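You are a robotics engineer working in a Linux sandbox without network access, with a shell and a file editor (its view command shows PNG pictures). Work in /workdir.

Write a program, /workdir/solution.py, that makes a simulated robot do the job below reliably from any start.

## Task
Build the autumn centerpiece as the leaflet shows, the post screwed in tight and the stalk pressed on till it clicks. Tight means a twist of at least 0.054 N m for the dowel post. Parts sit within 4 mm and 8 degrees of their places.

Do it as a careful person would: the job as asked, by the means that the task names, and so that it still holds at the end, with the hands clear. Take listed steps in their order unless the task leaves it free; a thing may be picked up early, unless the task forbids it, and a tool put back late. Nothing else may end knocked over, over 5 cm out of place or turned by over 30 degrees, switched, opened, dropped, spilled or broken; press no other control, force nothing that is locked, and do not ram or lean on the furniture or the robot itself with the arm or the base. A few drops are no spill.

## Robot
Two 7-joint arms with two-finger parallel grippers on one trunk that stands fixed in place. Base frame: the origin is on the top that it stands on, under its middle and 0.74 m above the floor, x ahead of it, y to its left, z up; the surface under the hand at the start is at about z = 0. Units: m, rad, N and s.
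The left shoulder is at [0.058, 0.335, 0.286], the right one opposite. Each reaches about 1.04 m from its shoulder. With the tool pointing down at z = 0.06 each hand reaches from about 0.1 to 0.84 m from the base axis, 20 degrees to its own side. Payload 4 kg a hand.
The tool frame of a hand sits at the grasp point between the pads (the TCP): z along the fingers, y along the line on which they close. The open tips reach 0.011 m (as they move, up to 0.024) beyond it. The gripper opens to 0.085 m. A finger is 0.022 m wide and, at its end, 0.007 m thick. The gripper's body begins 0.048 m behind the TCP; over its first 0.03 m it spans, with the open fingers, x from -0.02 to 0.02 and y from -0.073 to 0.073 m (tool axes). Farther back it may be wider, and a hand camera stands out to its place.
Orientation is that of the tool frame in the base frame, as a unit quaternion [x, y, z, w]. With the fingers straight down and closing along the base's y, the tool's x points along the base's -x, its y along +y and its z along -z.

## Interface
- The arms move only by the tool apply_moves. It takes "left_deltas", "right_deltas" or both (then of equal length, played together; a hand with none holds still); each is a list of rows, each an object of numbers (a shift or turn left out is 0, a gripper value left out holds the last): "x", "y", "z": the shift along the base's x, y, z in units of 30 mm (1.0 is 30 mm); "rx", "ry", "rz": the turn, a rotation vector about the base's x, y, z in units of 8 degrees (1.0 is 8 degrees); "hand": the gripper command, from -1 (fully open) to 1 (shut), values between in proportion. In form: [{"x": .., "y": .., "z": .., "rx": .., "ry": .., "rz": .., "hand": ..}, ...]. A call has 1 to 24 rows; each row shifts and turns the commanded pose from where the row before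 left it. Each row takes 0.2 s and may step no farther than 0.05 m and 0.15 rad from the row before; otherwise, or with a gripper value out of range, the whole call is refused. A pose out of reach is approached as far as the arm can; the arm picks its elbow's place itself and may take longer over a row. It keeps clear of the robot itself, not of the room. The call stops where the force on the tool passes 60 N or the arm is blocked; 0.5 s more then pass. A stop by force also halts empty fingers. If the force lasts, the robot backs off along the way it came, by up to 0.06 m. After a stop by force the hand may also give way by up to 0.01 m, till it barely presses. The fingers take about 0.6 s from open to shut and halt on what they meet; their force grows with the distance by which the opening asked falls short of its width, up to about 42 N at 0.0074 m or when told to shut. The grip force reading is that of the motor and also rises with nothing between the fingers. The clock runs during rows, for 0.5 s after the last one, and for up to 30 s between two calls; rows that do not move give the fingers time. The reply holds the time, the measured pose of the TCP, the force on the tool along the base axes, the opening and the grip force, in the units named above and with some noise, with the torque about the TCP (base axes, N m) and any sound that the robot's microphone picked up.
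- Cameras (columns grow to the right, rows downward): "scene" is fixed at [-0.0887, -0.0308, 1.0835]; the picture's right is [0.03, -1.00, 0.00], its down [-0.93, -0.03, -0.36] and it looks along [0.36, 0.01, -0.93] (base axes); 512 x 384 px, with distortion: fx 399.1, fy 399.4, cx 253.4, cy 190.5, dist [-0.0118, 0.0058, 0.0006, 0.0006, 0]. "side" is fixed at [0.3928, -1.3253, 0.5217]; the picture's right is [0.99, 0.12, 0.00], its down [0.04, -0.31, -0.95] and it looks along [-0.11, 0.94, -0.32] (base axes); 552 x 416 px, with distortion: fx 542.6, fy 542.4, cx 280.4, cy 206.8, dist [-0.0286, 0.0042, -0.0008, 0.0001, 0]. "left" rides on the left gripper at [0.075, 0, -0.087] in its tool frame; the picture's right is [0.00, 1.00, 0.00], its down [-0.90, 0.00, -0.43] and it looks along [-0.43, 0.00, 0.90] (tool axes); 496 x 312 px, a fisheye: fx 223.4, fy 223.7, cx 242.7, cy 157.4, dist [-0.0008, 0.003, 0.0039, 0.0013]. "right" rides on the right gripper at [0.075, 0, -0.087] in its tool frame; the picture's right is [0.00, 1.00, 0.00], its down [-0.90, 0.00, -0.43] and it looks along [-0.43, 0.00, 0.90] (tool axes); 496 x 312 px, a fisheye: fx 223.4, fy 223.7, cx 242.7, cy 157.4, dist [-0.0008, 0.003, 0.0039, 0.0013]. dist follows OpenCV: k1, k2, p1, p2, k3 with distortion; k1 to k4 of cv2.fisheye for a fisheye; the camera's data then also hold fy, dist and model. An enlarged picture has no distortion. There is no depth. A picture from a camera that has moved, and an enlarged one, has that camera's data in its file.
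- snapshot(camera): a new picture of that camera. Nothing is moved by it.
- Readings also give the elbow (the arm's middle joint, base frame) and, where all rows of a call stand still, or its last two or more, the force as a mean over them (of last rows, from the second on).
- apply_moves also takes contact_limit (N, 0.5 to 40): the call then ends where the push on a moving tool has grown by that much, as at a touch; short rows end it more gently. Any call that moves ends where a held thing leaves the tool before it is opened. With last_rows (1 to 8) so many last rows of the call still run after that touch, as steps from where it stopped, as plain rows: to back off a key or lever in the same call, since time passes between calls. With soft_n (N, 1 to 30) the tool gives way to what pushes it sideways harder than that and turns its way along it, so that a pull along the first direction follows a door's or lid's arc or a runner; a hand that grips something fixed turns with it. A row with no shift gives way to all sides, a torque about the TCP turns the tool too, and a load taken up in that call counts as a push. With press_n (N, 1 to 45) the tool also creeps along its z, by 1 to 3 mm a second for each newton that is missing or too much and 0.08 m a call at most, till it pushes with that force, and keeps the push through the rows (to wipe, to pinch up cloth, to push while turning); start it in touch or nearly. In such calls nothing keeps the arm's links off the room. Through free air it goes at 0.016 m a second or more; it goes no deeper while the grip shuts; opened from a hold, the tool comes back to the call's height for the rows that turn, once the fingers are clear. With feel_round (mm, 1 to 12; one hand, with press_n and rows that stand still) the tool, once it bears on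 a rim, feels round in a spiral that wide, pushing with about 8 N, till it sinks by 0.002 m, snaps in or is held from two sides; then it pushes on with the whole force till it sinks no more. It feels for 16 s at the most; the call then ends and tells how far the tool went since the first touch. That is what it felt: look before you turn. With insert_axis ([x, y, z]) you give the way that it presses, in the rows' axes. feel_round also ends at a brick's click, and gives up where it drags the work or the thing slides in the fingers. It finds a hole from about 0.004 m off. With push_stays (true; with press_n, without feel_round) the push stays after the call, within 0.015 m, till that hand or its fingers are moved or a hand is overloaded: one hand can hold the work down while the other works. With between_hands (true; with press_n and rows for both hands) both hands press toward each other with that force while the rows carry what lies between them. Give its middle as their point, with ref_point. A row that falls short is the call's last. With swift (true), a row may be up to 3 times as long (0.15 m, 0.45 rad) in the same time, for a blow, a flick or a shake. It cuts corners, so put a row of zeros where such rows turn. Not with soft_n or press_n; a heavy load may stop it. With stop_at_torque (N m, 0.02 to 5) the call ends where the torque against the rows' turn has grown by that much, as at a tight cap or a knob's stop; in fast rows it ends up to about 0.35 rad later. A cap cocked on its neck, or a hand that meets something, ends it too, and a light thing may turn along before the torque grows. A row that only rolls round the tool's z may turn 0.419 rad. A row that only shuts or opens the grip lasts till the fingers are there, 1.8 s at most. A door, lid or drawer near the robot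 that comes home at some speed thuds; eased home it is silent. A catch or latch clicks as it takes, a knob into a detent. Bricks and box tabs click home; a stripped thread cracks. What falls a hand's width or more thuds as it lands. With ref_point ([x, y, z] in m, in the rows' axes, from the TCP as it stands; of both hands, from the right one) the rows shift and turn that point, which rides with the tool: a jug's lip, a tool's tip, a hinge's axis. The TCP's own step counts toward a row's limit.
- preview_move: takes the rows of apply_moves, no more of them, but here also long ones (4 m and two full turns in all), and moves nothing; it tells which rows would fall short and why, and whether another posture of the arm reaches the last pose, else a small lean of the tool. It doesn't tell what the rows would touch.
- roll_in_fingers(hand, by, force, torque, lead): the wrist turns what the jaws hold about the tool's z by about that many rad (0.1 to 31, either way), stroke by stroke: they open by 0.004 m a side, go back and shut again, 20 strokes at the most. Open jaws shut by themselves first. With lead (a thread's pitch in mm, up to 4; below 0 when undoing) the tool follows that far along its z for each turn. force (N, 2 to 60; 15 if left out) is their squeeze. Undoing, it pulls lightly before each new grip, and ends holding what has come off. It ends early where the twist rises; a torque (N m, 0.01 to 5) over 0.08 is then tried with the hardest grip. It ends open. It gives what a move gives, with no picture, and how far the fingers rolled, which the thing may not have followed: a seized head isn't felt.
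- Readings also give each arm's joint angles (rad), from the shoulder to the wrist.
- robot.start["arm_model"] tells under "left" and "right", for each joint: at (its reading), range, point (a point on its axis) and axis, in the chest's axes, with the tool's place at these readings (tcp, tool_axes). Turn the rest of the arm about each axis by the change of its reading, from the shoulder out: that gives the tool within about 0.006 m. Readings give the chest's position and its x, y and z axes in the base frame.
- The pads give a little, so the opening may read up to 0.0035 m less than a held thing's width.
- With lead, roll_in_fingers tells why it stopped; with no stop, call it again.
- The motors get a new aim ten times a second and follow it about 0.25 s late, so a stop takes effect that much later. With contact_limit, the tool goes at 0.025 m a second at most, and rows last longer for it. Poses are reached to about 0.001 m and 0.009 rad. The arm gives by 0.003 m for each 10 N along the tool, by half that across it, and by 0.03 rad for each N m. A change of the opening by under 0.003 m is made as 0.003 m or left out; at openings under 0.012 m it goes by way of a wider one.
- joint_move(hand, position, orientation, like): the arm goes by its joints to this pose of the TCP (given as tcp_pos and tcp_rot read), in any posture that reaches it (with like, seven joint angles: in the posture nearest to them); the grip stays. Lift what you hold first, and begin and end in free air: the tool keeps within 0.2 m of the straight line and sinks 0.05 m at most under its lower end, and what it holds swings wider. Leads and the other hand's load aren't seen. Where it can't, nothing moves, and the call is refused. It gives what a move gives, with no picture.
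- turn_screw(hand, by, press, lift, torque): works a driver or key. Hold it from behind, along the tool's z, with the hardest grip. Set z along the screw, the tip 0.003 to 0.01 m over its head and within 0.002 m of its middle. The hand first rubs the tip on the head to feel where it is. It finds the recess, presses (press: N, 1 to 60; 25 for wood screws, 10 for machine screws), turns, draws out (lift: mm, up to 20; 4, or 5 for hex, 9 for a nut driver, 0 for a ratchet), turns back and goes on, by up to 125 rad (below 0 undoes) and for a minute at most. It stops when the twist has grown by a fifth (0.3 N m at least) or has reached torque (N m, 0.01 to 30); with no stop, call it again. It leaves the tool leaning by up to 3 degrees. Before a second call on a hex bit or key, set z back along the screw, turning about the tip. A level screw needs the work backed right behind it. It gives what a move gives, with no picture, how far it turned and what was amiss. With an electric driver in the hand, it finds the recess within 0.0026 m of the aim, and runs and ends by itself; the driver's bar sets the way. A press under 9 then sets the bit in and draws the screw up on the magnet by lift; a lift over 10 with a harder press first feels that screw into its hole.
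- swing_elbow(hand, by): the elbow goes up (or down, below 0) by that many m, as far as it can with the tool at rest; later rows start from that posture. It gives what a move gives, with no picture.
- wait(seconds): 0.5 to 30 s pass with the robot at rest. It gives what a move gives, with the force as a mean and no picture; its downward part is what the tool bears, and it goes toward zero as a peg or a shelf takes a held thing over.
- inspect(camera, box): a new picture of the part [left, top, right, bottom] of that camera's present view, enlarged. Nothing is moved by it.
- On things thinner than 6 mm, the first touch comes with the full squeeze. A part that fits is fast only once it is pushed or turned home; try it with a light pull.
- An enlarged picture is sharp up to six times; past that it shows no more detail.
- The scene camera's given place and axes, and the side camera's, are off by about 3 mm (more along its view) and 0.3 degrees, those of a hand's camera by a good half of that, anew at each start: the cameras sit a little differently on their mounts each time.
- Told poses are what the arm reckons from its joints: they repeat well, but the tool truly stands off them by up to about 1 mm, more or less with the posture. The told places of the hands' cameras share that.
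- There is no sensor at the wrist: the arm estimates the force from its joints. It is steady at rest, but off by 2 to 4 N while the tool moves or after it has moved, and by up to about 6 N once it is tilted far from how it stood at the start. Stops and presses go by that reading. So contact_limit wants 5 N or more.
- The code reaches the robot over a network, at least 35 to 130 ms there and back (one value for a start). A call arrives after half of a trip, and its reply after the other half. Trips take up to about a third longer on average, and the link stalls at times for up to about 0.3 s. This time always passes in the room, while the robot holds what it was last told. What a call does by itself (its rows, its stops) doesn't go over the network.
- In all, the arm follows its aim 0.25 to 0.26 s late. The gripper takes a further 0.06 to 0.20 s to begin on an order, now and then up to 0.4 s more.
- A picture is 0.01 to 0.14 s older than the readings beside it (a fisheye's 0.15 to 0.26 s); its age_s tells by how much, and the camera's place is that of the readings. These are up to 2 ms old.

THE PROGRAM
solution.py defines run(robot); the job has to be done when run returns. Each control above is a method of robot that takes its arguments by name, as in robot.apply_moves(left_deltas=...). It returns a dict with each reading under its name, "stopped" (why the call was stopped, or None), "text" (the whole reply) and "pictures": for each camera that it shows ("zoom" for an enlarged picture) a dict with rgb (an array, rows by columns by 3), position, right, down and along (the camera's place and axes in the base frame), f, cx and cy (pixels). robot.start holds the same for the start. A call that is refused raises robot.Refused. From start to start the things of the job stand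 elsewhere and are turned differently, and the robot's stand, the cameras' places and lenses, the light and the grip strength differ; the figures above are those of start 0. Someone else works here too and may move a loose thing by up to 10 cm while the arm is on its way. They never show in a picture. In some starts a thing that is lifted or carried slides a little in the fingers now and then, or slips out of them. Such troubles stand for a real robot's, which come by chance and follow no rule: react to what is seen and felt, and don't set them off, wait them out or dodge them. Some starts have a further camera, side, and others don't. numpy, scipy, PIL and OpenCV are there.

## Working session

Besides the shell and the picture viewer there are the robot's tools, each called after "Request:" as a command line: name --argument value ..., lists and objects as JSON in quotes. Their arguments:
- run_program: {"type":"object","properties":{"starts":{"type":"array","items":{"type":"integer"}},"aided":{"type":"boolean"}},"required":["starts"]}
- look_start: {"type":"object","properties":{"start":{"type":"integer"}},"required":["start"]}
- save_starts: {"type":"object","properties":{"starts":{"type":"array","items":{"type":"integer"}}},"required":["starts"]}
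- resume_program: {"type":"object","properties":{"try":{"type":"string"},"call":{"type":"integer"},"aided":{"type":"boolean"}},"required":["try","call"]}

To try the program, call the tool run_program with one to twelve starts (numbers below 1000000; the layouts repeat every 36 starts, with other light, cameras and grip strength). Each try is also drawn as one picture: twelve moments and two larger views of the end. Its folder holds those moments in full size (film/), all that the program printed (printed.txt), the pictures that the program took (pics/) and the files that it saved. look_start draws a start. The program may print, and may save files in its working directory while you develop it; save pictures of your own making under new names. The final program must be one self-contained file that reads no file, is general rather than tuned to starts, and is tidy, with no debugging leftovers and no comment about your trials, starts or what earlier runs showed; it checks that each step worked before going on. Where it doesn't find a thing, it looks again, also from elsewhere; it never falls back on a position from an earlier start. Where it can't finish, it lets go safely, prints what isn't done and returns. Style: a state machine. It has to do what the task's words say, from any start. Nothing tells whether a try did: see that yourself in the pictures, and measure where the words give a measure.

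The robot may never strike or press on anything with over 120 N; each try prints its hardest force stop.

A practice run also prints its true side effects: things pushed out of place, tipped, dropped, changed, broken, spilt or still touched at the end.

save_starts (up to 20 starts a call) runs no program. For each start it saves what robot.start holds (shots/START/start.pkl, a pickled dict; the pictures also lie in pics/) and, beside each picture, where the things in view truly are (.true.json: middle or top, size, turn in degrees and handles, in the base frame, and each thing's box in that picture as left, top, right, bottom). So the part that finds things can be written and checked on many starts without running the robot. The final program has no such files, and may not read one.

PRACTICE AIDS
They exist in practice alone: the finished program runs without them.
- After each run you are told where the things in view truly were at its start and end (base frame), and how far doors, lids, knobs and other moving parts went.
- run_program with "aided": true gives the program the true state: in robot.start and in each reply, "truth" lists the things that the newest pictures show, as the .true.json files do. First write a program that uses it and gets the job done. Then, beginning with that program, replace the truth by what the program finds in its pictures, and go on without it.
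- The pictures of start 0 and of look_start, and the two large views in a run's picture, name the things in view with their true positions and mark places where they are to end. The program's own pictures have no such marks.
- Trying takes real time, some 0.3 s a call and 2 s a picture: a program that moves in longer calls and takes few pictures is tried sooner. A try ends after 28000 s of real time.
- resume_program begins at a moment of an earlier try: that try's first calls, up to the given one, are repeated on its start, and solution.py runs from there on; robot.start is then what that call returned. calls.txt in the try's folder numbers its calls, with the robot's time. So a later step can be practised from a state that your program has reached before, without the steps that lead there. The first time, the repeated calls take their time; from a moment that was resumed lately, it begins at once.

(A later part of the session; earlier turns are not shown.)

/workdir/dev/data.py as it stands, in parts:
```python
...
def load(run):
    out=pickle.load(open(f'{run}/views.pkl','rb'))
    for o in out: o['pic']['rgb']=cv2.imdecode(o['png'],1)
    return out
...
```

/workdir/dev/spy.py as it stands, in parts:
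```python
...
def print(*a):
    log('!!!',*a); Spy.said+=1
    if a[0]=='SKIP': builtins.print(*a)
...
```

```bash
cd /workdir && show(){ awk -v a="$2" '$0~a{f=1} f' runs/$1/log.txt | grep -v "~~ moved pegged\|~~ moved candle holder" | cut -c1-${4:-200} | head -$3; }; show 018_start3 "== stalk" 42; echo; show 018_start8 "== stalk" 24
```

```text
  425 == stalk at post #231 real 735
  435     locate stalk pics [74, 75] 0.91+0.62 at [ 513.1 -317.1    7.7] tilt 92
  435     plan right stopover tilt -125 price 12.8 w 30 cost 17.0+0.4 open 48 drop 0 #240
  459     load d[ 0.2 -0.6  0.0] 0.5deg stalk pics [78] 0.77+0.71 at [ 513.4 -318.1   43.1] tilt 95
  468     load d[-0.4  0.1  0.5] 1.3deg stalk pics [79] 0.81+0.43 at [181.7  60.4  29.8] tilt 96
  468    set_down #252
  471     apply_moves #254 stopped in row 8 (right hand): touch  F [ 1.8 -0.4  1.5] z 32.9
  471    leave #254
  474 == stalk at post #256 real 806
  484     locate stalk pics [80, 81] 1.25+0.86 at [182.4  60.6   7.9] tilt 94
  484     preview: left hand would fall short: row 17, 18, 19, 20, 21, 22, 23 (row 17: joint 4 at its end (1 is at the shoulder); short by 0.015 m and 0.227 rad; another
  484     plan left  tilt -90 price 2.1 w 15 cost 3.7+5.6 open 37 drop 0 #267
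  499     load d[0.4 0.1 0.1] 7.1deg stalk pics [84] 0.69+0.06 at [182.3  60.7  41.4] tilt 101
  499     preview: left hand would fall short: row 19 (row 19: the arm would meet the robot's body; short by 0.015 m and 0.122 rad; no clear posture reaches the last pos
  499     preview: left hand would fall short: row 20 (row 20: the arm would meet the robot's body; short by 0.012 m and 0.105 rad; no clear posture reaches the last pos
  499     preview: left hand would fall short: row 21, 23 (row 21: the arm would meet the robot's body; short by 0.012 m and 0.105 rad; no clear posture reaches the last
  499     preview: left hand would fall short: row 19 (row 19: the arm would meet the robot's body; short by 0.004 m and 0.035 rad; no clear posture reaches the last pos
  499     preview: left hand would fall short: row 20, 21 (row 20: the arm would meet the other arm; short by 0.014 m and 0.122 rad; no clear posture reaches the last po
  499     preview: left hand would fall short: row 11, 12, 13, 14, 15, 16, 18 (row 11: the arm would meet the robot's body; short by 0.004 m and 0.052 rad; another postu
  508     guide post pics [85] 0.91+0.50 err [0.7 0.8 0.0] tilt 0/0
  508     load d[-0.0 -0.0  0.0] 0.6deg stalk pics [86] 0.91+0.69 at [230.5 -49.2 193.6] tilt 1
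  512     load d[ 0.2  0.0 -0.4] 0.1deg stalk pics [87] 0.97+0.70 at [303.5 -78.9 187.9] tilt 0
  512     guide post pics [85, 87] 0.92+0.50 err [ 1.3  0.9 -0.1] tilt 0/0
  516     insert foot z 150.0 F [-2.6  0.6 -1.4] w 18.0 #291
  516    press #291
  518     apply_moves #292  heard: snap F [-3.5  2.3 15.8] z 155.8
  526     apply_moves #296  left hand out of reach, approached as far as the arm can: row 9 (row 9: joint 4 at its end (1 is at the shoulder); short by 0.02 m and 0.087 rad) F [-1.1 -0.3 -2.8] z 254.5
  527     apply_moves #297  left hand out of reach, approached as far as the arm can: row 1 (row 1: joint 4 at its end (1 is at the shoulder); short by 0.015 m and 0.105 rad) F [-1.1  0.0 -2.4] z 254.
  527     FAILED stalk pics [88] 0.00+0.00 at [304.3 -78.1 161.2] tilt 0
  527 !!! check: the left arm fell short by 0.492 m
  527    recover #297
  529 == stalk at post #299 real 888
  529    search #299
  530     apply_moves #300  left hand out of reach, approached as far as the arm can: row 1 (row 1: joint 4 at its end (1 is at the shoulder); short by 0.02 m and 0.087 rad) F [-1.1  0.7 -3.3] z 254.6
  530 !!! search: the left arm fell short by 0.490 m
  530    recover #300
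  533 == stalk at post #302 real 891
  533    search #302
  534     apply_moves #303  left hand out of reach, approached as far as the arm can: row 1 (row 1: joint 4 at its end (1 is at the shoulder); short by 0.02 m and 0.087 rad) F [-1.0  0.3 -1.6] z 255.4
  534 !!! search: the left arm fell short by 0.488 m
  534    recover #303
  537 == stalk at post #305 real 894

  534 == stalk at post #308 real 905
  543     locate stalk pics [111, 112] 1.07+0.57 at [ 344.5 -459.6   17.1] tilt 94
  543     plan right  tilt -90 price 2.1 w 15 cost 4.9+6.5 open 37 drop 0 #317
  559     load d[ 1.2 -0.1 -1.3] 2.1deg stalk pics [115] 0.77+0.21 at [ 342.8 -460.0   53.6] tilt 92
  568     preview: right hand would fall short: row 1, 2, 3 (row 1: the arm would meet the other arm; short by 0.032 m and 0.0 rad; another posture of the arm reaches th
  568     preview: right hand would fall short: row 1, 2, 3 (row 1: the arm would meet the other arm; short by 0.03 m and 0.0 rad; another posture of the arm reaches the
  568     preview: right hand would fall short: row 1, 2 (row 1: the arm would meet the other arm; short by 0.023 m and 0.0 rad; another posture of the arm reaches the l
  568     preview: right hand would fall short: row 3, 4 (row 3: the arm would meet the other arm; short by 0.014 m and 0.0 rad; another posture of the arm reaches the l
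  568     preview: right hand would fall short: row 3, 4 (row 3: the arm would meet the other arm; short by 0.014 m and 0.0 rad; another posture of the arm reaches the l
  568     guide post pics [116] 0.83+0.50 err [ 0.7 -1.0 -0.0] tilt 0/0
  568     load d[-0.5 -0.1  0.2] 1.3deg stalk pics [117] 0.87+0.08 at [222.6 -43.1 193.9] tilt 1
  572     load d[ 0.1  0.1 -0.1] 0.2deg stalk pics [118] 0.85+0.12 at [315.3 -67.1 189.1] tilt 1
  572     guide post pics [116, 118] 0.83+0.50 err [ 0.4 -0.7  0.1] tilt 0/0
  575     insert foot z 149.8 F [ 1.9 -0.9  1.4] w 18.0 #342
  575    press #342
  577     apply_moves #343 stopped in row 7 (right hand): touch heard: snap F [ 2.4 -1.7  1.7] z 162.4
  583     apply_moves #347  right hand out of reach, approached as far as the arm can: row 9 (row 9: joint 4 at its end (1 is at the shoulder); short by 0.016 m and 0.087 rad) F [1.3 0.0 1.9] z 248.9
  584     apply_moves #348  right hand out of reach, approached as far as the arm can: row 1 (row 1: joint 4 at its end (1 is at the shoulder); short by 0.016 m and 0.087 rad) F [ 2.2 -0.7  1.5] z 249
  584     FAILED stalk pics [119] 0.00+0.00 at [315.4 -66.7 161.2] tilt 0
  584 !!! check: the right arm fell short by 0.557 m
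  584    recover #348
  587 == stalk at post #350 real 972
  587    search #350
  588     apply_moves #351  right hand out of reach, approached as far as the arm can: row 1 (row 1: joint 4 at its end (1 is at the shoulder); short by 0.017 m and 0.087 rad) F [ 1.7 -0.2  2.0] z 249
```

```bash
cd /workdir && for s in 3 5 9; do echo "## $s"; grep -v "~~ moved" runs/018_start$s/log.txt | grep -B7 -m1 "blocked (upper" | cut -c1-260; done; grep -h -m1 "!!!.*blocked (upper" runs/018_start{3,5,9}/log.txt; grep -h -m1 "!!!.*blocked;" runs/018_start{5,9}/log.txt;  python3 - <<'EOF'
import pickle
st=pickle.load(open('/workdir/shots/3/start.pkl','rb'))
m=st['arm_model']['left']; print(m.keys() if hasattr(m,'keys') else m)
print(m)
EOF
```

```text
## 3
  580    recover #339
  583 !!! SKIP cone at cone right
  583 == holder at holder left #341 real 930
  585     apply_moves #342  left hand out of reach, approached as far as the arm can: row 1 (row 1: joint 4 at its end (1 is at the shoulder); short by 0.012 m and 0.052 rad) F [-1.3  0.1 -2.7] z 265.4
  585 !!! locate: the left arm fell short by 0.443 m
  585    recover #342
  587 == holder at holder left #344 real 933
  590     apply_moves #345 stopped in row 6 (left hand): the arm was blocked (upper arm on something outside) the left upper arm leant on something, up to 134 N|hardest press of base, trunk or arm so far: 130 N|stops so far: 1 F [-0.7  1.4 -1.4] z 267.7
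## 5
  984 == holder at holder right #678 real 1640
  984    search #678
  986     preview: right hand would fall short: row 6, 8, 9, 10, 11 (row 6: the arm would meet the robot's body; short by 0.021 m and 0.087 rad; another posture of the a
 1074 !!! search: the holder is nowhere to be seen
 1074    recover #740
 1077 == holder at holder right #742 real 1725
 1077    search #742
 1082     apply_moves #743 stopped in row 17 (left hand): the arm was blocked (upper arm on something outside) the left upper arm leant on something, up to 64 N|hardest press of base, trunk or arm so far: 63 N|stops so far: 1 F [-0.6  3.4  2.0] z 276.5
## 9
  789    recover #550
  801     load d[-6.3  0.8  2.3] 6.5deg red dahlia pics [165] 1.00+0.67 err [-1.4  0.1 -3.5] tilt 64/63
  801    set_down #556
  804     apply_moves #558 stopped in row 7 (left hand): touch  F [ 2.0  0.3 -0.6] z 42.0
  804    leave #558
  806 !!! SKIP red dahlia at dahlia left
  806 == pink dahlia at dahlia right #560 real 1435
  808     apply_moves #561 stopped in row 8 (left hand): the arm was blocked (upper arm on something outside) the left upper arm leant on something, up to 24 N|stops so far: 1 F [ 0.7 -0.9 -2.9] z 177.6
  590 !!! locate: the left arm was stopped on its way: stopped in row 6 (left hand): the arm was blocked (upper arm on something outside); the commanded pose is now the measured one
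 1082 !!! search: the left arm was stopped on its way: stopped in row 17 (left hand): the arm was blocked (upper arm on something outside); the commanded pose is now the measured one
  808 !!! locate: the left arm was stopped on its way: stopped in row 8 (left hand): the arm was blocked (upper arm on something outside); the commanded pose is now the measured one
 1217 !!! locate: the left arm was stopped on its way: stopped in row 8 (left hand): the arm was blocked; the commanded pose is now the measured one
  812 !!! locate: the left arm was stopped on its way: stopped in row 2 (left hand): the arm was blocked; the commanded pose is now the measured one
dict_keys(['at', 'range', 'point', 'axis', 'slides', 'tcp', 'tool_axes'])
{'at': [0.06144, 0.35814, -0.6058, 1.46485, 0.20473, 1.3823, 2.46563], 'range': [[-3.05433, 3.05433], [-2.19911, 2.19911], [-3.05433, 3.05433], [0.03491, 2.53073], [-3.05433, 3.05433], [-2.04204, 2.04204], [-3.05433, 3.05433]], 'point': [[0.06, 0.33, -0.1283], [0.0603, 0.3354, 0.0], [0.1343, 0.3372, 0.1971], [0.2042, 0.3277, 0.3954], [0.3602, 0.1946, 0.3576], [0.4413, 0.1294, 0.3377], [0.4412, 0.1293, 0.1703]], 'axis': [[0.0, 0.0, -1.0], [0.0614, 0.9981, 0.0], [0.3499, -0.0215, 0.9366], [0.5827, 0.7878, -0.1996], [0.7664, -0.6144, -0.1874], [0.6255, 0.7802, 0.0002], [0.0001, 0.0002, -1.0]], 'slides': [False, False, False, False, False, False, False], 'tcp': [0.4412, 0.1293, 0.0282], 'tool_axes': [[-1.0, -0.0003, -0.0001], [-0.0003, 1.0, 0.0002], [0.0001, 0.0002, -1.0]]}
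```

View /workdir/runs/018_start9/film.png

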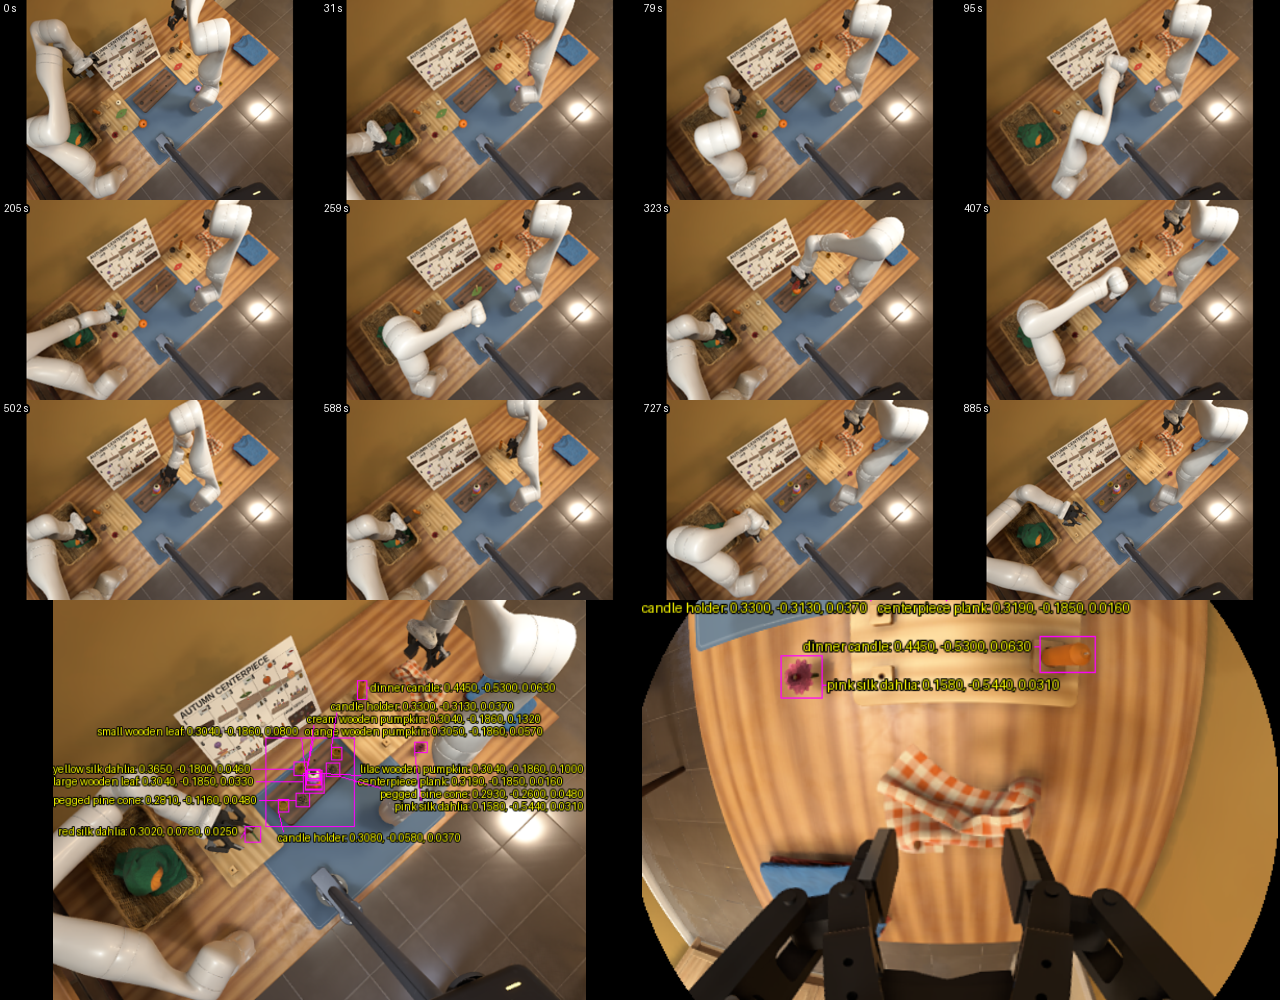

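```bash
cd /workdir && ls shots/9/pics shots/0/pics shots/1/pics | grep png; python3 - <<'EOF'
import cv2,numpy as np,glob
f=[p for s in (9,1,3,0) for p in glob.glob(f'/workdir/shots/{s}/pics/*side.png')][:2]+[f'/workdir/shots/{s}/pics/'+[x for x in __import__('os').listdir(f'/workdir/shots/{s}/pics') if x.endswith('scene.png')][0] for s in (9,1)]
print(f)
ims=[cv2.resize(cv2.imread(p),(736,552),interpolation=cv2.INTER_CUBIC) for p in f]
cv2.imwrite('/workdir/m.png',np.vstack([np.hstack(ims[:2]),np.hstack(ims[2:])]))
EOF
```

```text
000_left.png
000_right.png
000_scene.png
000_side.png
000_left.png
000_right.png
000_scene.png
000_side.png
000_left.png
000_right.png
000_scene.png
000_side.png
['/workdir/shots/9/pics/000_side.png', '/workdir/shots/1/pics/000_side.png', '/workdir/shots/9/pics/000_scene.png', '/workdir/shots/1/pics/000_scene.png']
```

View /workdir/m.png

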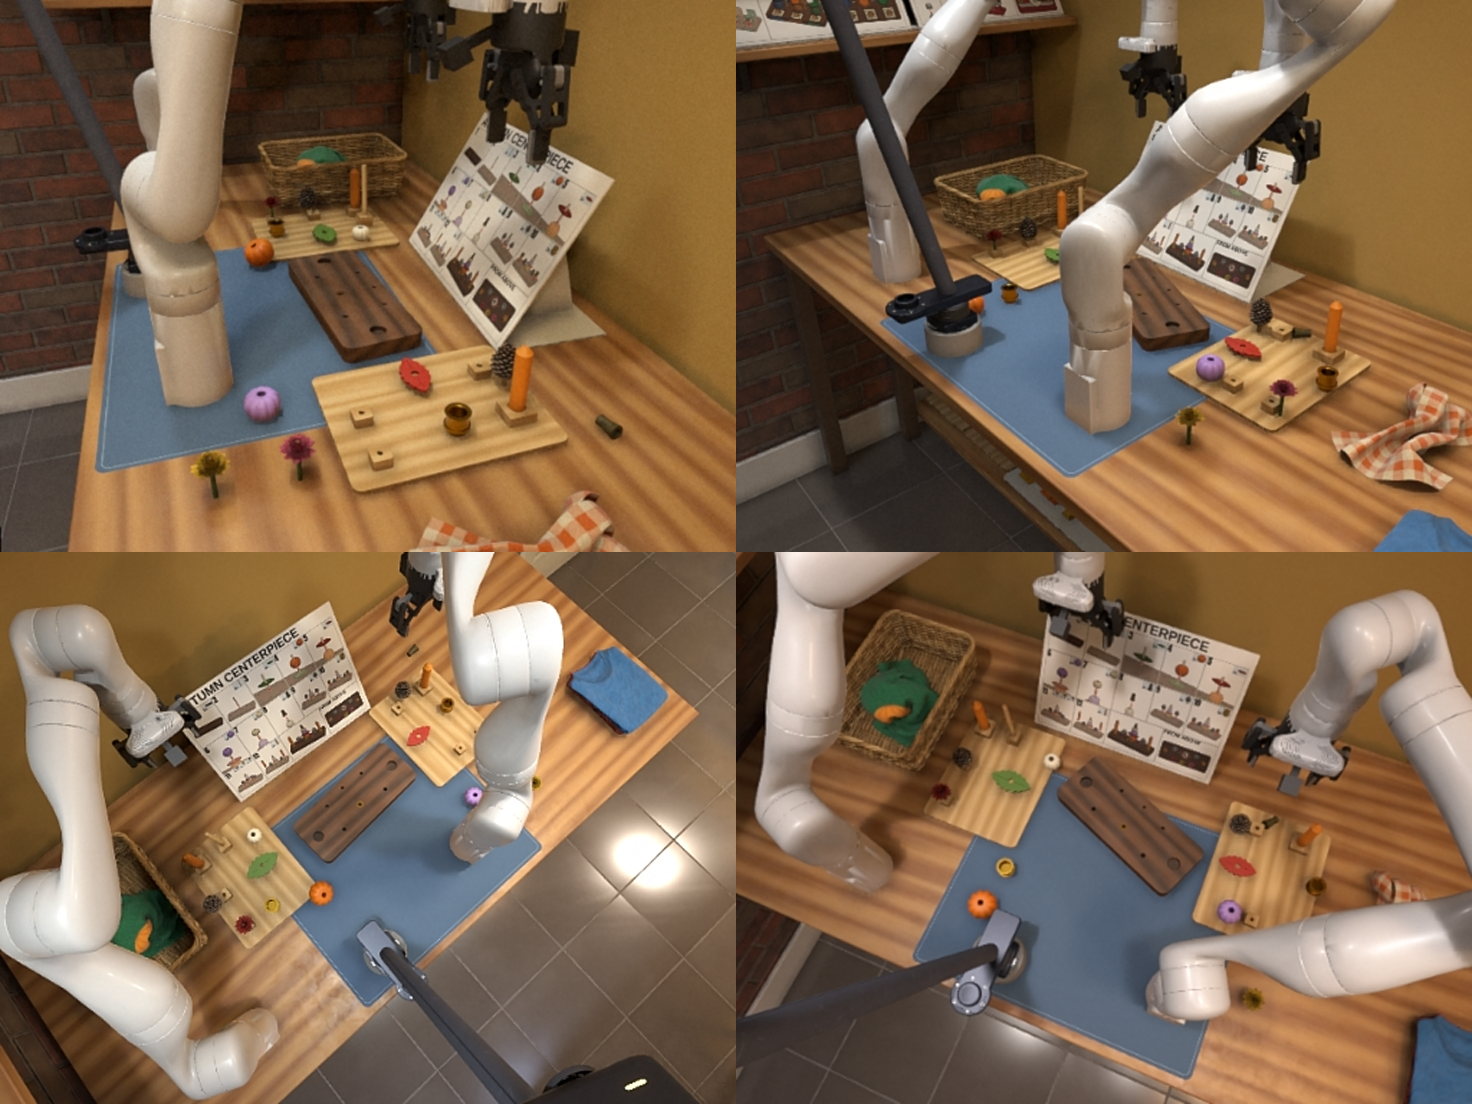

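```bash
cd /workdir && wc -l src/*.py dev/*.py && cat src/a_geo.py src/b_kit.py
```

```text
    92 src/a_geo.py
   152 src/b_kit.py
    55 src/c0_colours.py
   313 src/c_vision.py
   206 src/d1_room.py
   177 src/d2_find.py
   229 src/e_arm.py
   205 src/f_plan.py
   489 src/g_job.py
     5 dev/build.py
    68 dev/collect.py
    45 dev/cstat.py
    35 dev/data.py
    37 dev/exp1.py
    74 dev/exp2.py
    21 dev/exp3.py
    12 dev/exp4.py
    46 dev/geo.py
    20 dev/gripfig.py
    72 dev/h.py
    59 dev/lab.py
    43 dev/label.py
    14 dev/mont.py
    37 dev/rv.py
  1918 dev/sol.py
    97 dev/spy.py
    21 dev/stalks.py
    22 dev/sum.py
    29 dev/t1.py
    11 dev/t2.py
    11 dev/t3.py
    11 dev/t4.py
    39 dev/t5.py
    21 dev/t6.py
    17 dev/t7.py
     8 dev/t7r.py
    11 dev/t8.py
    56 dev/train.py
    21 dev/truth.py
    11 dev/vm.py
    42 dev/vt.py
  4852 total
"""Builds the autumn centerpiece of the leaflet with a two-armed robot.

Lengths are metres in the base frame; tables of dimensions are written in millimetres.
"""
from dataclasses import dataclass, field, replace
from functools import cached_property, lru_cache

import cv2
import numpy as np
from scipy import ndimage
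from scipy.spatial.transform import Rotation

MM = 0.001
DEG = np.pi / 180
UP = np.array([0.0, 0.0, 1.0])


# ---------------------------------------------------------------- geometry

def unit(v):
    v = np.asarray(v, float)
    return v / np.maximum(np.linalg.norm(v, axis=-1, keepdims=True), 1e-12)


def wrap(angle):
    return (angle + np.pi) % (2 * np.pi) - np.pi


def spin(rotation_vector):
    return Rotation.from_rotvec(rotation_vector).as_matrix()


def rotvec(matrix):
    return Rotation.from_matrix(matrix).as_rotvec()


def heading(angle):
    return np.stack([np.cos(angle), np.sin(angle), np.zeros_like(angle)], -1)


def leaning(axis):
    """The smallest turn that takes the vertical to this axis."""
    side = np.cross(UP, axis)
    if np.linalg.norm(side) < 1e-9:
        side = np.array([1.0, 0.0, 0.0])
    return spin(unit(side) * np.arccos(np.clip(axis[2], -1, 1)))


def tool_axes(yaw, tilt=0.0):
    """Fingers down. A tilt above 0 swings them toward the azimuth yaw, which lowers the camera."""
    return spin(np.multiply.outer(yaw, UP)) @ spin([0, -tilt, 0]) @ np.diag([-1.0, 1.0, -1.0])


def yaw_of(axes):
    return np.arctan2(-axes[..., 0, 1], axes[..., 1, 1])


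class Pose:
    """A place and three axes (as columns)."""

    def __init__(self, p, axes=np.eye(3)):
        self.p, self.axes = np.array(p, float), np.array(axes, float)

    @property
    def axis(self):
        return self.axes[:, 2]

    def out(self, local):
        return self.p + np.asarray(local) @ self.axes.T

    def into(self, point):
        return (np.asarray(point) - self.p) @ self.axes

    def __matmul__(self, other):
        return Pose(self.out(other.p), self.axes @ other.axes)

    def inverse(self):
        return Pose(-self.p @ self.axes, self.axes.T)

    def shifted(self, by):
        return Pose(self.p + by, self.axes)

    def raised(self, by):
        return self.shifted(by * UP)

    def toward(self, other, share):
        turn = spin(share * rotvec(other.axes @ self.axes.T))
        return Pose(self.p + share * (other.p - self.p), turn @ self.axes)


class Trouble(Exception):
    """A step did not work."""


# ---------------------------------------------------------------- the kit

@dataclass(eq=False)
class Kind:
    """A sort of thing. Its frame has the origin at its foot and z along its axis."""
    name: str
    colours: tuple               # none where it looks like the table
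    profile: np.ndarray          # (height, radius, raggedness) from foot to top
    rims: np.ndarray             # of its holes: (x, y, z, radius)
    outline: np.ndarray = None   # (x, y) round a flat thing, counterclockwise
    width: float = 0.0           # between the pads
    grip_at: float = 0.0         # height of the grip
    grip_depth: float = 0.0      # of that point behind the fingertips
    tilts: tuple = ()            # of the hand against the axis, best first
    enters: float = 0.0          # how deep it sits in its hole
    rests: tuple = ()            # the leans of its axis at which it may come to rest

    @property
    def flat(self):
        return self.outline is not None

    @property
    def height(self):
        return self.profile[-1, 0]

    @property
    def radius(self):
        return self.profile[:, 1].max()

    @property
    def size(self):
        """The radius of a ball round it."""
        return np.hypot(self.profile[:, 0] - self.height / 2, self.profile[:, 1]).max()

    @cached_property
    def bulk(self):
        """The middle of its volume."""
        heights = np.linspace(0, self.height, 50)
        return np.average(heights, weights=self.radius_at(heights) ** 2) * UP

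    @cached_property
    def body(self):
        """Points spread through its volume."""
        random = np.random.default_rng(0)
        if self.flat:
            return np.c_[self.outline * random.uniform(0.4, 0.85, (len(self.outline), 1)),
                         np.full(len(self.outline), self.height)]
        points = random.uniform([-self.radius, -self.radius, 0], [self.radius, self.radius, self.height], (600, 3))
        return points[np.hypot(points[:, 0], points[:, 1]) < 0.85 * self.radius_at(points[:, 2])]

    def radius_at(self, heights):
        return np.interp(heights, self.profile[:, 0], self.profile[:, 1], left=0, right=0)

    def depth_under(self, lean):
        """How far it reaches below the middle of its volume when its axis leans so."""
        z, r, _ = self.profile.T
        return ((self.bulk[2] - z) * np.cos(lean) + r * np.sin(lean)).max()


def make_kind(name, colours, profile, rims=(), outline=None, grip=(0, 0, 0), tilts=(), enters=0, rests=(0, 90)):
    profile = np.array([(*row, 0.2)[:3] for row in profile]) * MM
    return Kind(name, tuple(colours.split()), profile, np.reshape(rims, (-1, 4)) * MM,
                None if outline is None else np.array(outline) * MM, *np.array(grip) * MM,
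                tuple(np.multiply(tilts, DEG)), enters * MM, tuple(np.multiply(rests, DEG)))


def pumpkin(name, colours, radius, height, tilts):
    shape = [(0, 0.42), (0.02, 0.58), (0.08, 0.74), (0.18, 0.88), (0.33, 0.97), (0.5, 1.0)]
    shape += [(1 - z, r) for z, r in shape[-2::-1]]
    return make_kind(name, colours, [(z * height, r * radius * 0.98, 0.022 * radius) for z, r in shape],
                     [(0, 0, z, r) for z, r in ((0, 6.5), (1, 5.5), (height - 1, 5.5), (height, 6.5))],
                     grip=(2 * radius, height / 2, 8), tilts=tilts, rests=(0, 28, 75))


def leaf(name, colour, length, width):
    share = np.linspace(0, 1, 57)[:-1]
    lobes = np.sin(np.pi * share) ** 0.78 * (0.845 + 0.155 * abs(np.sin(7 * np.pi * share)))
    edge = np.c_[(length + 1.6) * (0.5 - share), (width + 1.6) / 2 * lobes]
    return make_kind(name, colour, [(0, length / 2), (5, length / 2)], [(0, 0, 0, 5.35), (0, 0, 5, 5.35)],
                     np.vstack([edge, -edge]), (width, 2.5, 4), (-24, -22, 34, 38, 44), rests=(0,))


def dahlia(colour):
    profile = [(0, 2.4), (0.6, 3), (38, 3), (42, 5, 1), (44.5, 15, 2), (47, 18, 2), (54, 17, 1.5), (59, 12, 1.2),
               (62, 5, 1.2)]
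    return make_kind(f'{colour} dahlia', colour, profile, grip=(41, 50, 8), tilts=ANY_TILT, enters=16,
                     rests=(0, 70, 180))


def board(name, colour, length, width, height, corner, rims=()):
    angles = np.linspace(0, np.pi / 2, 6)
    quarter = np.c_[length / 2 - corner + corner * np.cos(angles), width / 2 - corner + corner * np.sin(angles)]
    half = np.vstack([quarter, quarter[::-1] * [-1, 1]])
    return make_kind(name, colour, [(0, length / 2, 0.5), (height, length / 2, 0.5)], rims, np.vstack([half, -half]),
                     (width, 0, 0))


ANY_TILT = (20, 30, 10, 40, 0, 46, -15, -30, -40, -46, 55, -55, -65, 65, -75, -90)
POST = make_kind('post', '', [(0, 2.4), (0.6, 3), (10, 3), (10.01, 5), (137, 5, 0.35), (138, 4.2)],
                 grip=(10, 124, 14), tilts=(0,), enters=10)
LARGE_LEAF, SMALL_LEAF = leaf('large leaf', 'green', 92, 48), leaf('small leaf', 'coral', 78, 40)
ORANGE = pumpkin('orange pumpkin', 'orange', 29, 42, (-24, 32, 38, -20, 44))
LILAC = pumpkin('lilac pumpkin', 'lilac', 24, 35, (20, 30, 10, 40, 0, -10, -20, -30, 46, -40))
CREAM = pumpkin('cream pumpkin', 'cream paper', 19, 28, ANY_TILT)
STALK = make_kind('stalk', 'olive', [(0, 10.3), (21, 7), (30.5, 7.5)], [(0, 0, 0, 6)],
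                  grip=(15, 15, 8), tilts=(-75, -60, -90, -45, -30, 30, 45, 60, 75, 90, 10, -105), enters=11,
                  rests=(0, 97, 180))
CONE = make_kind('cone', 'scales', [(0, 3.4), (0.6, 4), (17, 4), (17.01, 9, 1), (21, 17, 1), (28, 21, 1), (40, 20.5, 1),
                                    (55, 14.5, 1), (65, 8, 1), (69, 3, 1)],
                 grip=(42.5, 32, 8), tilts=(30, 40) + ANY_TILT[:1] + ANY_TILT[4:], enters=17, rests=(0, 85))
HOLDER = make_kind('holder', 'brass', [(0, 11.4), (0.6, 12), (10, 12), (10.01, 17), (14, 17), (14.01, 14.5),
                                       (28, 14.5), (32, 17)], [(0, 0, 32, 12.3), (0, 0, 31, 11.3)],
                   grip=(34, 24, 8), tilts=ANY_TILT, enters=10, rests=(0, 90, 180))
RED, YELLOW, PINK = dahlia('red'), dahlia('yellow'), dahlia('pink')
CANDLE = make_kind('candle', 'orange', [(0, 9.8), (0.7, 10.5), (98, 10.5), (108, 4)],
                   grip=(21, 78, 10), tilts=ANY_TILT, enters=18)

# The plank's y points to its back. Each hole: x, y, radius at the mouth.
HOLES = {'post': (0, 15, 4.25), 'cone left': (-72, 32, 5.3), 'cone right': (72, 32, 5.3),
         'holder left': (-127.5, 0, 13.3), 'holder right': (127.5, 0, 13.3),
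         'dahlia left': (-60, -40, 4.3), 'dahlia middle': (0, -46.5, 4.3), 'dahlia right': (60, -40, 4.3)}
PLANK = board('plank', 'walnut', 320, 130, 31, 22,
              [(0, 15, 31, 7.5)] + [(x, y, 31 - d, r - d) for x, y, r in HOLES.values() for d in (0, 1)])
TRAY = board('tray', 'pale', 280, 220, 9, 12)
BLOCK = board('block', 'pale', 36, 36, 20, 2)


@dataclass(eq=False)
class Part:
    kind: Kind
    pose: Pose

    @property
    def middle(self):
        return self.pose.out([0, 0, self.kind.height / 2])

    def covers(self, eye, points):
        """Whether it stands between the eye and these points."""
        kind, ends = self.kind, self.pose.into(points)
        sight = unit(self.pose.into(eye) - ends)
        if kind.flat:
            crossing = ends + sight * (kind.height - ends[:, 2:]) / np.maximum(sight[:, 2:], 1e-3)
            xs, ys = kind.outline[:len(kind.outline) // 2 + 1][::-1].T
            within = abs(crossing[:, 1]) < np.interp(crossing[:, 0], xs, ys, left=0, right=0)
            return within & (ends[:, 2] < kind.height - 0.0005)
        nearest = ((kind.height / 2 * UP - ends) * sight).sum(1, keepdims=True)
        steps = np.maximum(nearest + np.linspace(-kind.size, kind.size, 40), 0.001)
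        line = ends[:, None] + steps[..., None] * sight[:, None]
        radii = kind.radius_at(line[..., 2])
        return ((radii > 0) & (np.hypot(line[..., 0], line[..., 1]) < 1.06 * radii)).any(1)
```

```bash
cd /workdir && cat src/e_arm.py
```

```text
# ---------------------------------------------------------------- the arms

OPEN = 0.085
TOUCH, PUSH = 8, 13      # N: what ends a move that should be free, and one that seats a part
UPPER_ARM, FOREARM, WRIST = 0.4208, 0.3144, 0.3095


def camera_pose(data):
    axes = np.array([data['right'], data['down'], data['along']]).T
    return Pose(data['position'], Rotation.from_matrix(axes).as_matrix())


def rows_between(start, poses):
    rows = []
    for pose in poses:
        step = np.r_[(pose.p - start.p) / 0.03, rotvec(pose.axes @ start.axes.T) / (8 * DEG)]
        rows.append(dict(zip(('x', 'y', 'z', 'rx', 'ry', 'rz'), map(float, step))))
        start = pose
    return rows


def straight(start, end, step=0.045):
    count = max(np.linalg.norm(end.p - start.p) / step,
                np.linalg.norm(rotvec(end.axes @ start.axes.T)) / 0.14, 1)
    count = int(np.ceil(count))
    return [start.toward(end, (i + 1) / count) for i in range(count)]


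class Arm:
    """One arm: its readings, the pose last asked of it, and what it holds."""

    def __init__(self, robot, side):
        self.robot, self.side = robot, side
        self.sign = 1 if side == 'left' else -1
        self.shoulder = np.array([0.059, 0.335 * self.sign, 0.286])
        self.other = None
        self.load = None             # the held part, with its pose in the tool frame
        self.clicks = 0
        self.read(robot.start)
        self.aim = self.pose
        self.lens = robot.start['pictures'][side]
        self.mount = self.pose.inverse() @ camera_pose(self.lens)

    def read(self, reply):
        def reading(name):
            return np.array(reply[f'{self.side}_{name}'], float)
        self.pose = Pose(reading('tcp_pos'), Rotation.from_quat(reading('tcp_rot')).as_matrix())
        self.joints, self.force = reading('joint angles'), reading('wrist_force')
        self.width = float(reading('grip_width'))

    def call(self, control, **arguments):
        """Runs a control. After a stop, or a control that moves by itself, the aim is where the tool is."""
        reply = getattr(self.robot, control)(**arguments)
        self.read(reply)
        self.other.read(reply)
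        self.clicks += any(line.startswith('heard') and ('snap' in line or 'click' in line)
                           for line in reply['text'].splitlines())
        if reply['stopped'] or control != 'apply_moves':
            self.aim = self.pose
        return reply

    def play(self, poses, opening=None, **options):
        """Runs through the poses, one a row. Returns the last reply."""
        rows = rows_between(self.aim, poses)
        if opening is not None:
            rows[0]['hand'] = float(np.clip(1 - 2 * opening / OPEN, -1, 1))
        for first in range(0, len(rows), 24):
            self.aim = poses[min(first + 24, len(poses)) - 1]
            reply = self.call('apply_moves', **{f'{self.side}_deltas': rows[first:first + 24]}, **options)
            if reply['stopped']:
                break
        return reply

    def slide(self, target, step=0.045, **options):
        return self.play(straight(self.aim, target, step) + [target], **options)

    def set_fingers(self, opening):
        row = {'hand': float(np.clip(1 - 2 * opening / OPEN, -1, 1))}
        return self.call('apply_moves', **{f'{self.side}_deltas': [row]})

    def picture(self, box, focus):
        data = self.robot.inspect(camera=self.side, box=[int(edge) for edge in box])['pictures']['zoom']
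        tool = Pose(self.pose.p, camera_pose(data).axes @ self.mount.axes.T)
        return Picture(data, tool @ self.mount, tool, self.width, focus, self.load and self.held())

    def pixels(self, points):
        """Where points of the tool frame show in the fisheye picture."""
        seen = self.mount.into(points)
        angle = np.arctan2(np.linalg.norm(seen[..., :2], axis=-1, keepdims=True), seen[..., 2:])
        return [self.lens['cx'], self.lens['cy']] + self.lens['f'] * angle * unit(seen[..., :2])

    def would_see(self, pose, points):
        """Whether the camera sees the points past the fingers and their load, with the tool at a pose."""
        points, eye = pose.into(points), self.mount.p
        pixels = self.pixels(points)
        within = ((pixels > 15) & (pixels < np.array(self.lens['rgb'].shape[1::-1]) - 15)).all(-1)
        return within & ~behind_fingers(eye, points, self.width) & ~self.load.covers(eye, points)

    def look(self, point, reach):
        """An enlarged picture of what lies within reach of a point."""
        point_in_hand = self.pose.into(point)
        half = np.clip(self.lens['f'] * np.arctan(reach / np.linalg.norm(point_in_hand - self.mount.p)), 42, 150)
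        middle = np.clip(self.pixels(point_in_hand), half, np.array(self.lens['rgb'].shape[1::-1]) - half)
        return self.picture(np.r_[middle - half, middle + half], point)

    def look_wide(self):
        """Two enlarged pictures of the table beyond the fingers."""
        camera = self.pose @ self.mount
        sight = camera.axes @ [0, -0.3, 1]
        focus = camera.p + sight * (0.03 - camera.p[2]) / sight[2]
        x, y = self.lens['cx'], self.lens['cy']
        return [self.picture([left, y - 147, left + 170, y + 23], focus) for left in (x - 155, x - 15)]

    def calibrate(self):
        """Finds where the camera truly sits from where it sees the finger pads."""
        pictures = []
        for opening in (0.03, 0.06):
            self.set_fingers(opening)
            pictures.append(self.look(self.pose.out([0, 0, 0.003]), opening / 2 + 0.016))
        found = fit(lambda now, picture: pad_edges(picture.tool.shifted(now.p), picture.opening), (), Pose([0, 0, 0]),
                    self.pose.p, freedom((1.8, 1.3, 2.2), axes=self.pose.axes), pictures, effort=3)
        if found.support > 0.6:
            self.mount = self.mount.shifted(-found.pose.p @ self.pose.axes)
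        self.set_fingers(OPEN)

    def held(self):
        """The held part as it stands in the room."""
        return Part(self.load.kind, self.pose @ self.load.pose)

    def balls(self):
        hand = hand_balls(min(max(self.width, 0), OPEN))
        return hand if self.load is None else np.vstack([hand, part_balls(self.load)])

    def posture(self, places, axes):
        """With the elbow up: the wrist's distance, its bend, and the hand's twist from the last joint's stop."""
        fingers = axes[..., 2]
        reach = places - WRIST * fingers - self.shoulder
        distance = np.linalg.norm(reach, axis=-1)
        ahead = unit(reach)
        upward = unit(UP - ahead * ahead[..., 2:])
        cosine = np.clip((FOREARM ** 2 + distance ** 2 - UPPER_ARM ** 2) / (2 * FOREARM * distance), -1, 1)
        forearm = ahead * cosine[..., None] - upward * np.sqrt(1 - cosine ** 2)[..., None]
        hinge = unit(np.cross(forearm, fingers))
        twist = np.arctan2((hinge * axes[..., 0]).sum(-1), (hinge * axes[..., 1]).sum(-1))
        bend = np.arccos(np.clip((forearm * fingers).sum(-1), -1, 1))
        return distance, bend, (-self.sign * twist) % (2 * np.pi)

    def strain(self, places, axes):
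        """A cost that grows toward the limits of the arm's reach, and is infinite beyond them."""
        distance, bend, twist = self.posture(places, axes)
        margin = np.min([(distance - 0.255) / 0.04, (0.715 - distance) / 0.04, (2.1 - bend) / 0.2,
                         (bend - 0.15) / 0.2, (twist - 0.1) / 0.25, (5.95 - twist) / 0.25], axis=0)
        return np.where(margin > 0, np.exp(-2 * np.maximum(margin, 0)), np.inf)

    def swing(self, start, end, twist=None):
        """Poses from start to end round the shoulder, turning the way that the last joint allows."""
        def polar(pose):
            x, y, z = pose.p - self.shoulder
            return np.array([np.hypot(x, y), np.arctan2(y, x), z])
        if twist is None:
            twist = self.posture(start.p, start.axes)[2]
        first, last = polar(start), polar(end)
        yaw = yaw_of(start.axes)
        expected = last[1] - first[1] + self.sign * (self.posture(end.p, end.axes)[2] - twist)
        turn = expected + wrap(yaw_of(end.axes) - yaw - expected)
        lean = spin(-yaw * UP) @ start.axes
        relean = rotvec(spin(-(yaw + turn) * UP) @ end.axes @ lean.T)
        length = np.linalg.norm((last - first) * [1, max(first[0], last[0]), 1])
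        count = int(np.ceil(max(length / 0.047, (abs(turn) + np.linalg.norm(relean)) / 0.145, 1)))
        poses = []
        for share in np.arange(1, count + 1) / count:
            radius, azimuth, height = first + share * (last - first)
            poses.append(Pose(self.shoulder + radius * heading(azimuth) + height * UP,
                              spin((yaw + share * turn) * UP) @ spin(share * relean) @ lean))
        return poses

    def route(self, start, end, room, balls, twist=None):
        """Straight up, across clear of everything, and straight down."""
        across = [start] + self.swing(start, end, twist)
        places = np.array([pose.p for pose in across])
        points, radii = placed_balls(balls, places, np.array([pose.axes for pose in across]))
        obstacles = room.obstacles()
        level = (places[:, 2] + rise_needed(points, radii, obstacles[obstacles[:, -1] < 0.27], 0.022)).max()
        above_start, above_end = (pose.raised(max(level - pose.p[2], 0)) for pose in (start, end))
        poses = straight(start, above_start) + [above_start] if level > start.p[2] else []
        poses += self.swing(above_start, above_end, twist) + [above_end]
        return poses + (straight(above_end, end) + [end] if level > end.p[2] else [])

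    def route_from_here(self, end, room):
        return self.route(self.aim, end, room, self.balls(), np.pi - self.joints[6])

    def reaches(self, poses):
        """Asks the robot whether the arm can follow these poses from where it is."""
        picks = sorted(set(np.linspace(len(poses) - 1, 0, 24).round().astype(int)))
        rows = rows_between(self.aim, [poses[i] for i in picks])
        try:
            return 'fall short' not in self.robot.preview_move(**{f'{self.side}_deltas': rows})['text']
        except self.robot.Refused:
            return False

    def travel(self, end, room, opening=None):
        if np.linalg.norm(self.aim.p - self.pose.p) > 0.003:
            self.aim = self.pose
        self.expect_at(end, self.play(self.route_from_here(end, room), opening))

    def go(self, end, step=0.02, **options):
        """A straight move that must get there."""
        self.expect_at(end, self.slide(end, step, **options))

    def dock(self, target, gap, tip=(0, 0, 0)):
        """Comes to a gap above the target. Returns the aim that makes up for the arm's miss at a point of the tool."""
        self.go(target.raised(gap), contact_limit=TOUCH)
        return target.shifted(target.raised(gap).out(tip) - self.pose.out(tip))

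    def clear_of(self, room, pose, margin=0.015):
        """The pose, raised as far as needed for the hand and its load to be above everything."""
        obstacles = room.obstacles()
        points, radii = placed_balls(self.balls(), pose.p[None], pose.axes[None])
        return pose.raised(max(rise_needed(points, radii, obstacles[obstacles[:, -1] < 0.27], margin)[0], 0))

    def expect_at(self, pose, reply):
        if reply['stopped']:
            raise Trouble(f"the {self.side} arm was stopped on its way: {reply['stopped']}")
        off = np.linalg.norm(self.pose.p - pose.p) + 0.1 * np.linalg.norm(rotvec(self.pose.axes @ pose.axes.T))
        if off > 0.008:
            self.aim = self.pose
            raise Trouble(f'the {self.side} arm fell short by {off:.3f} m')
```

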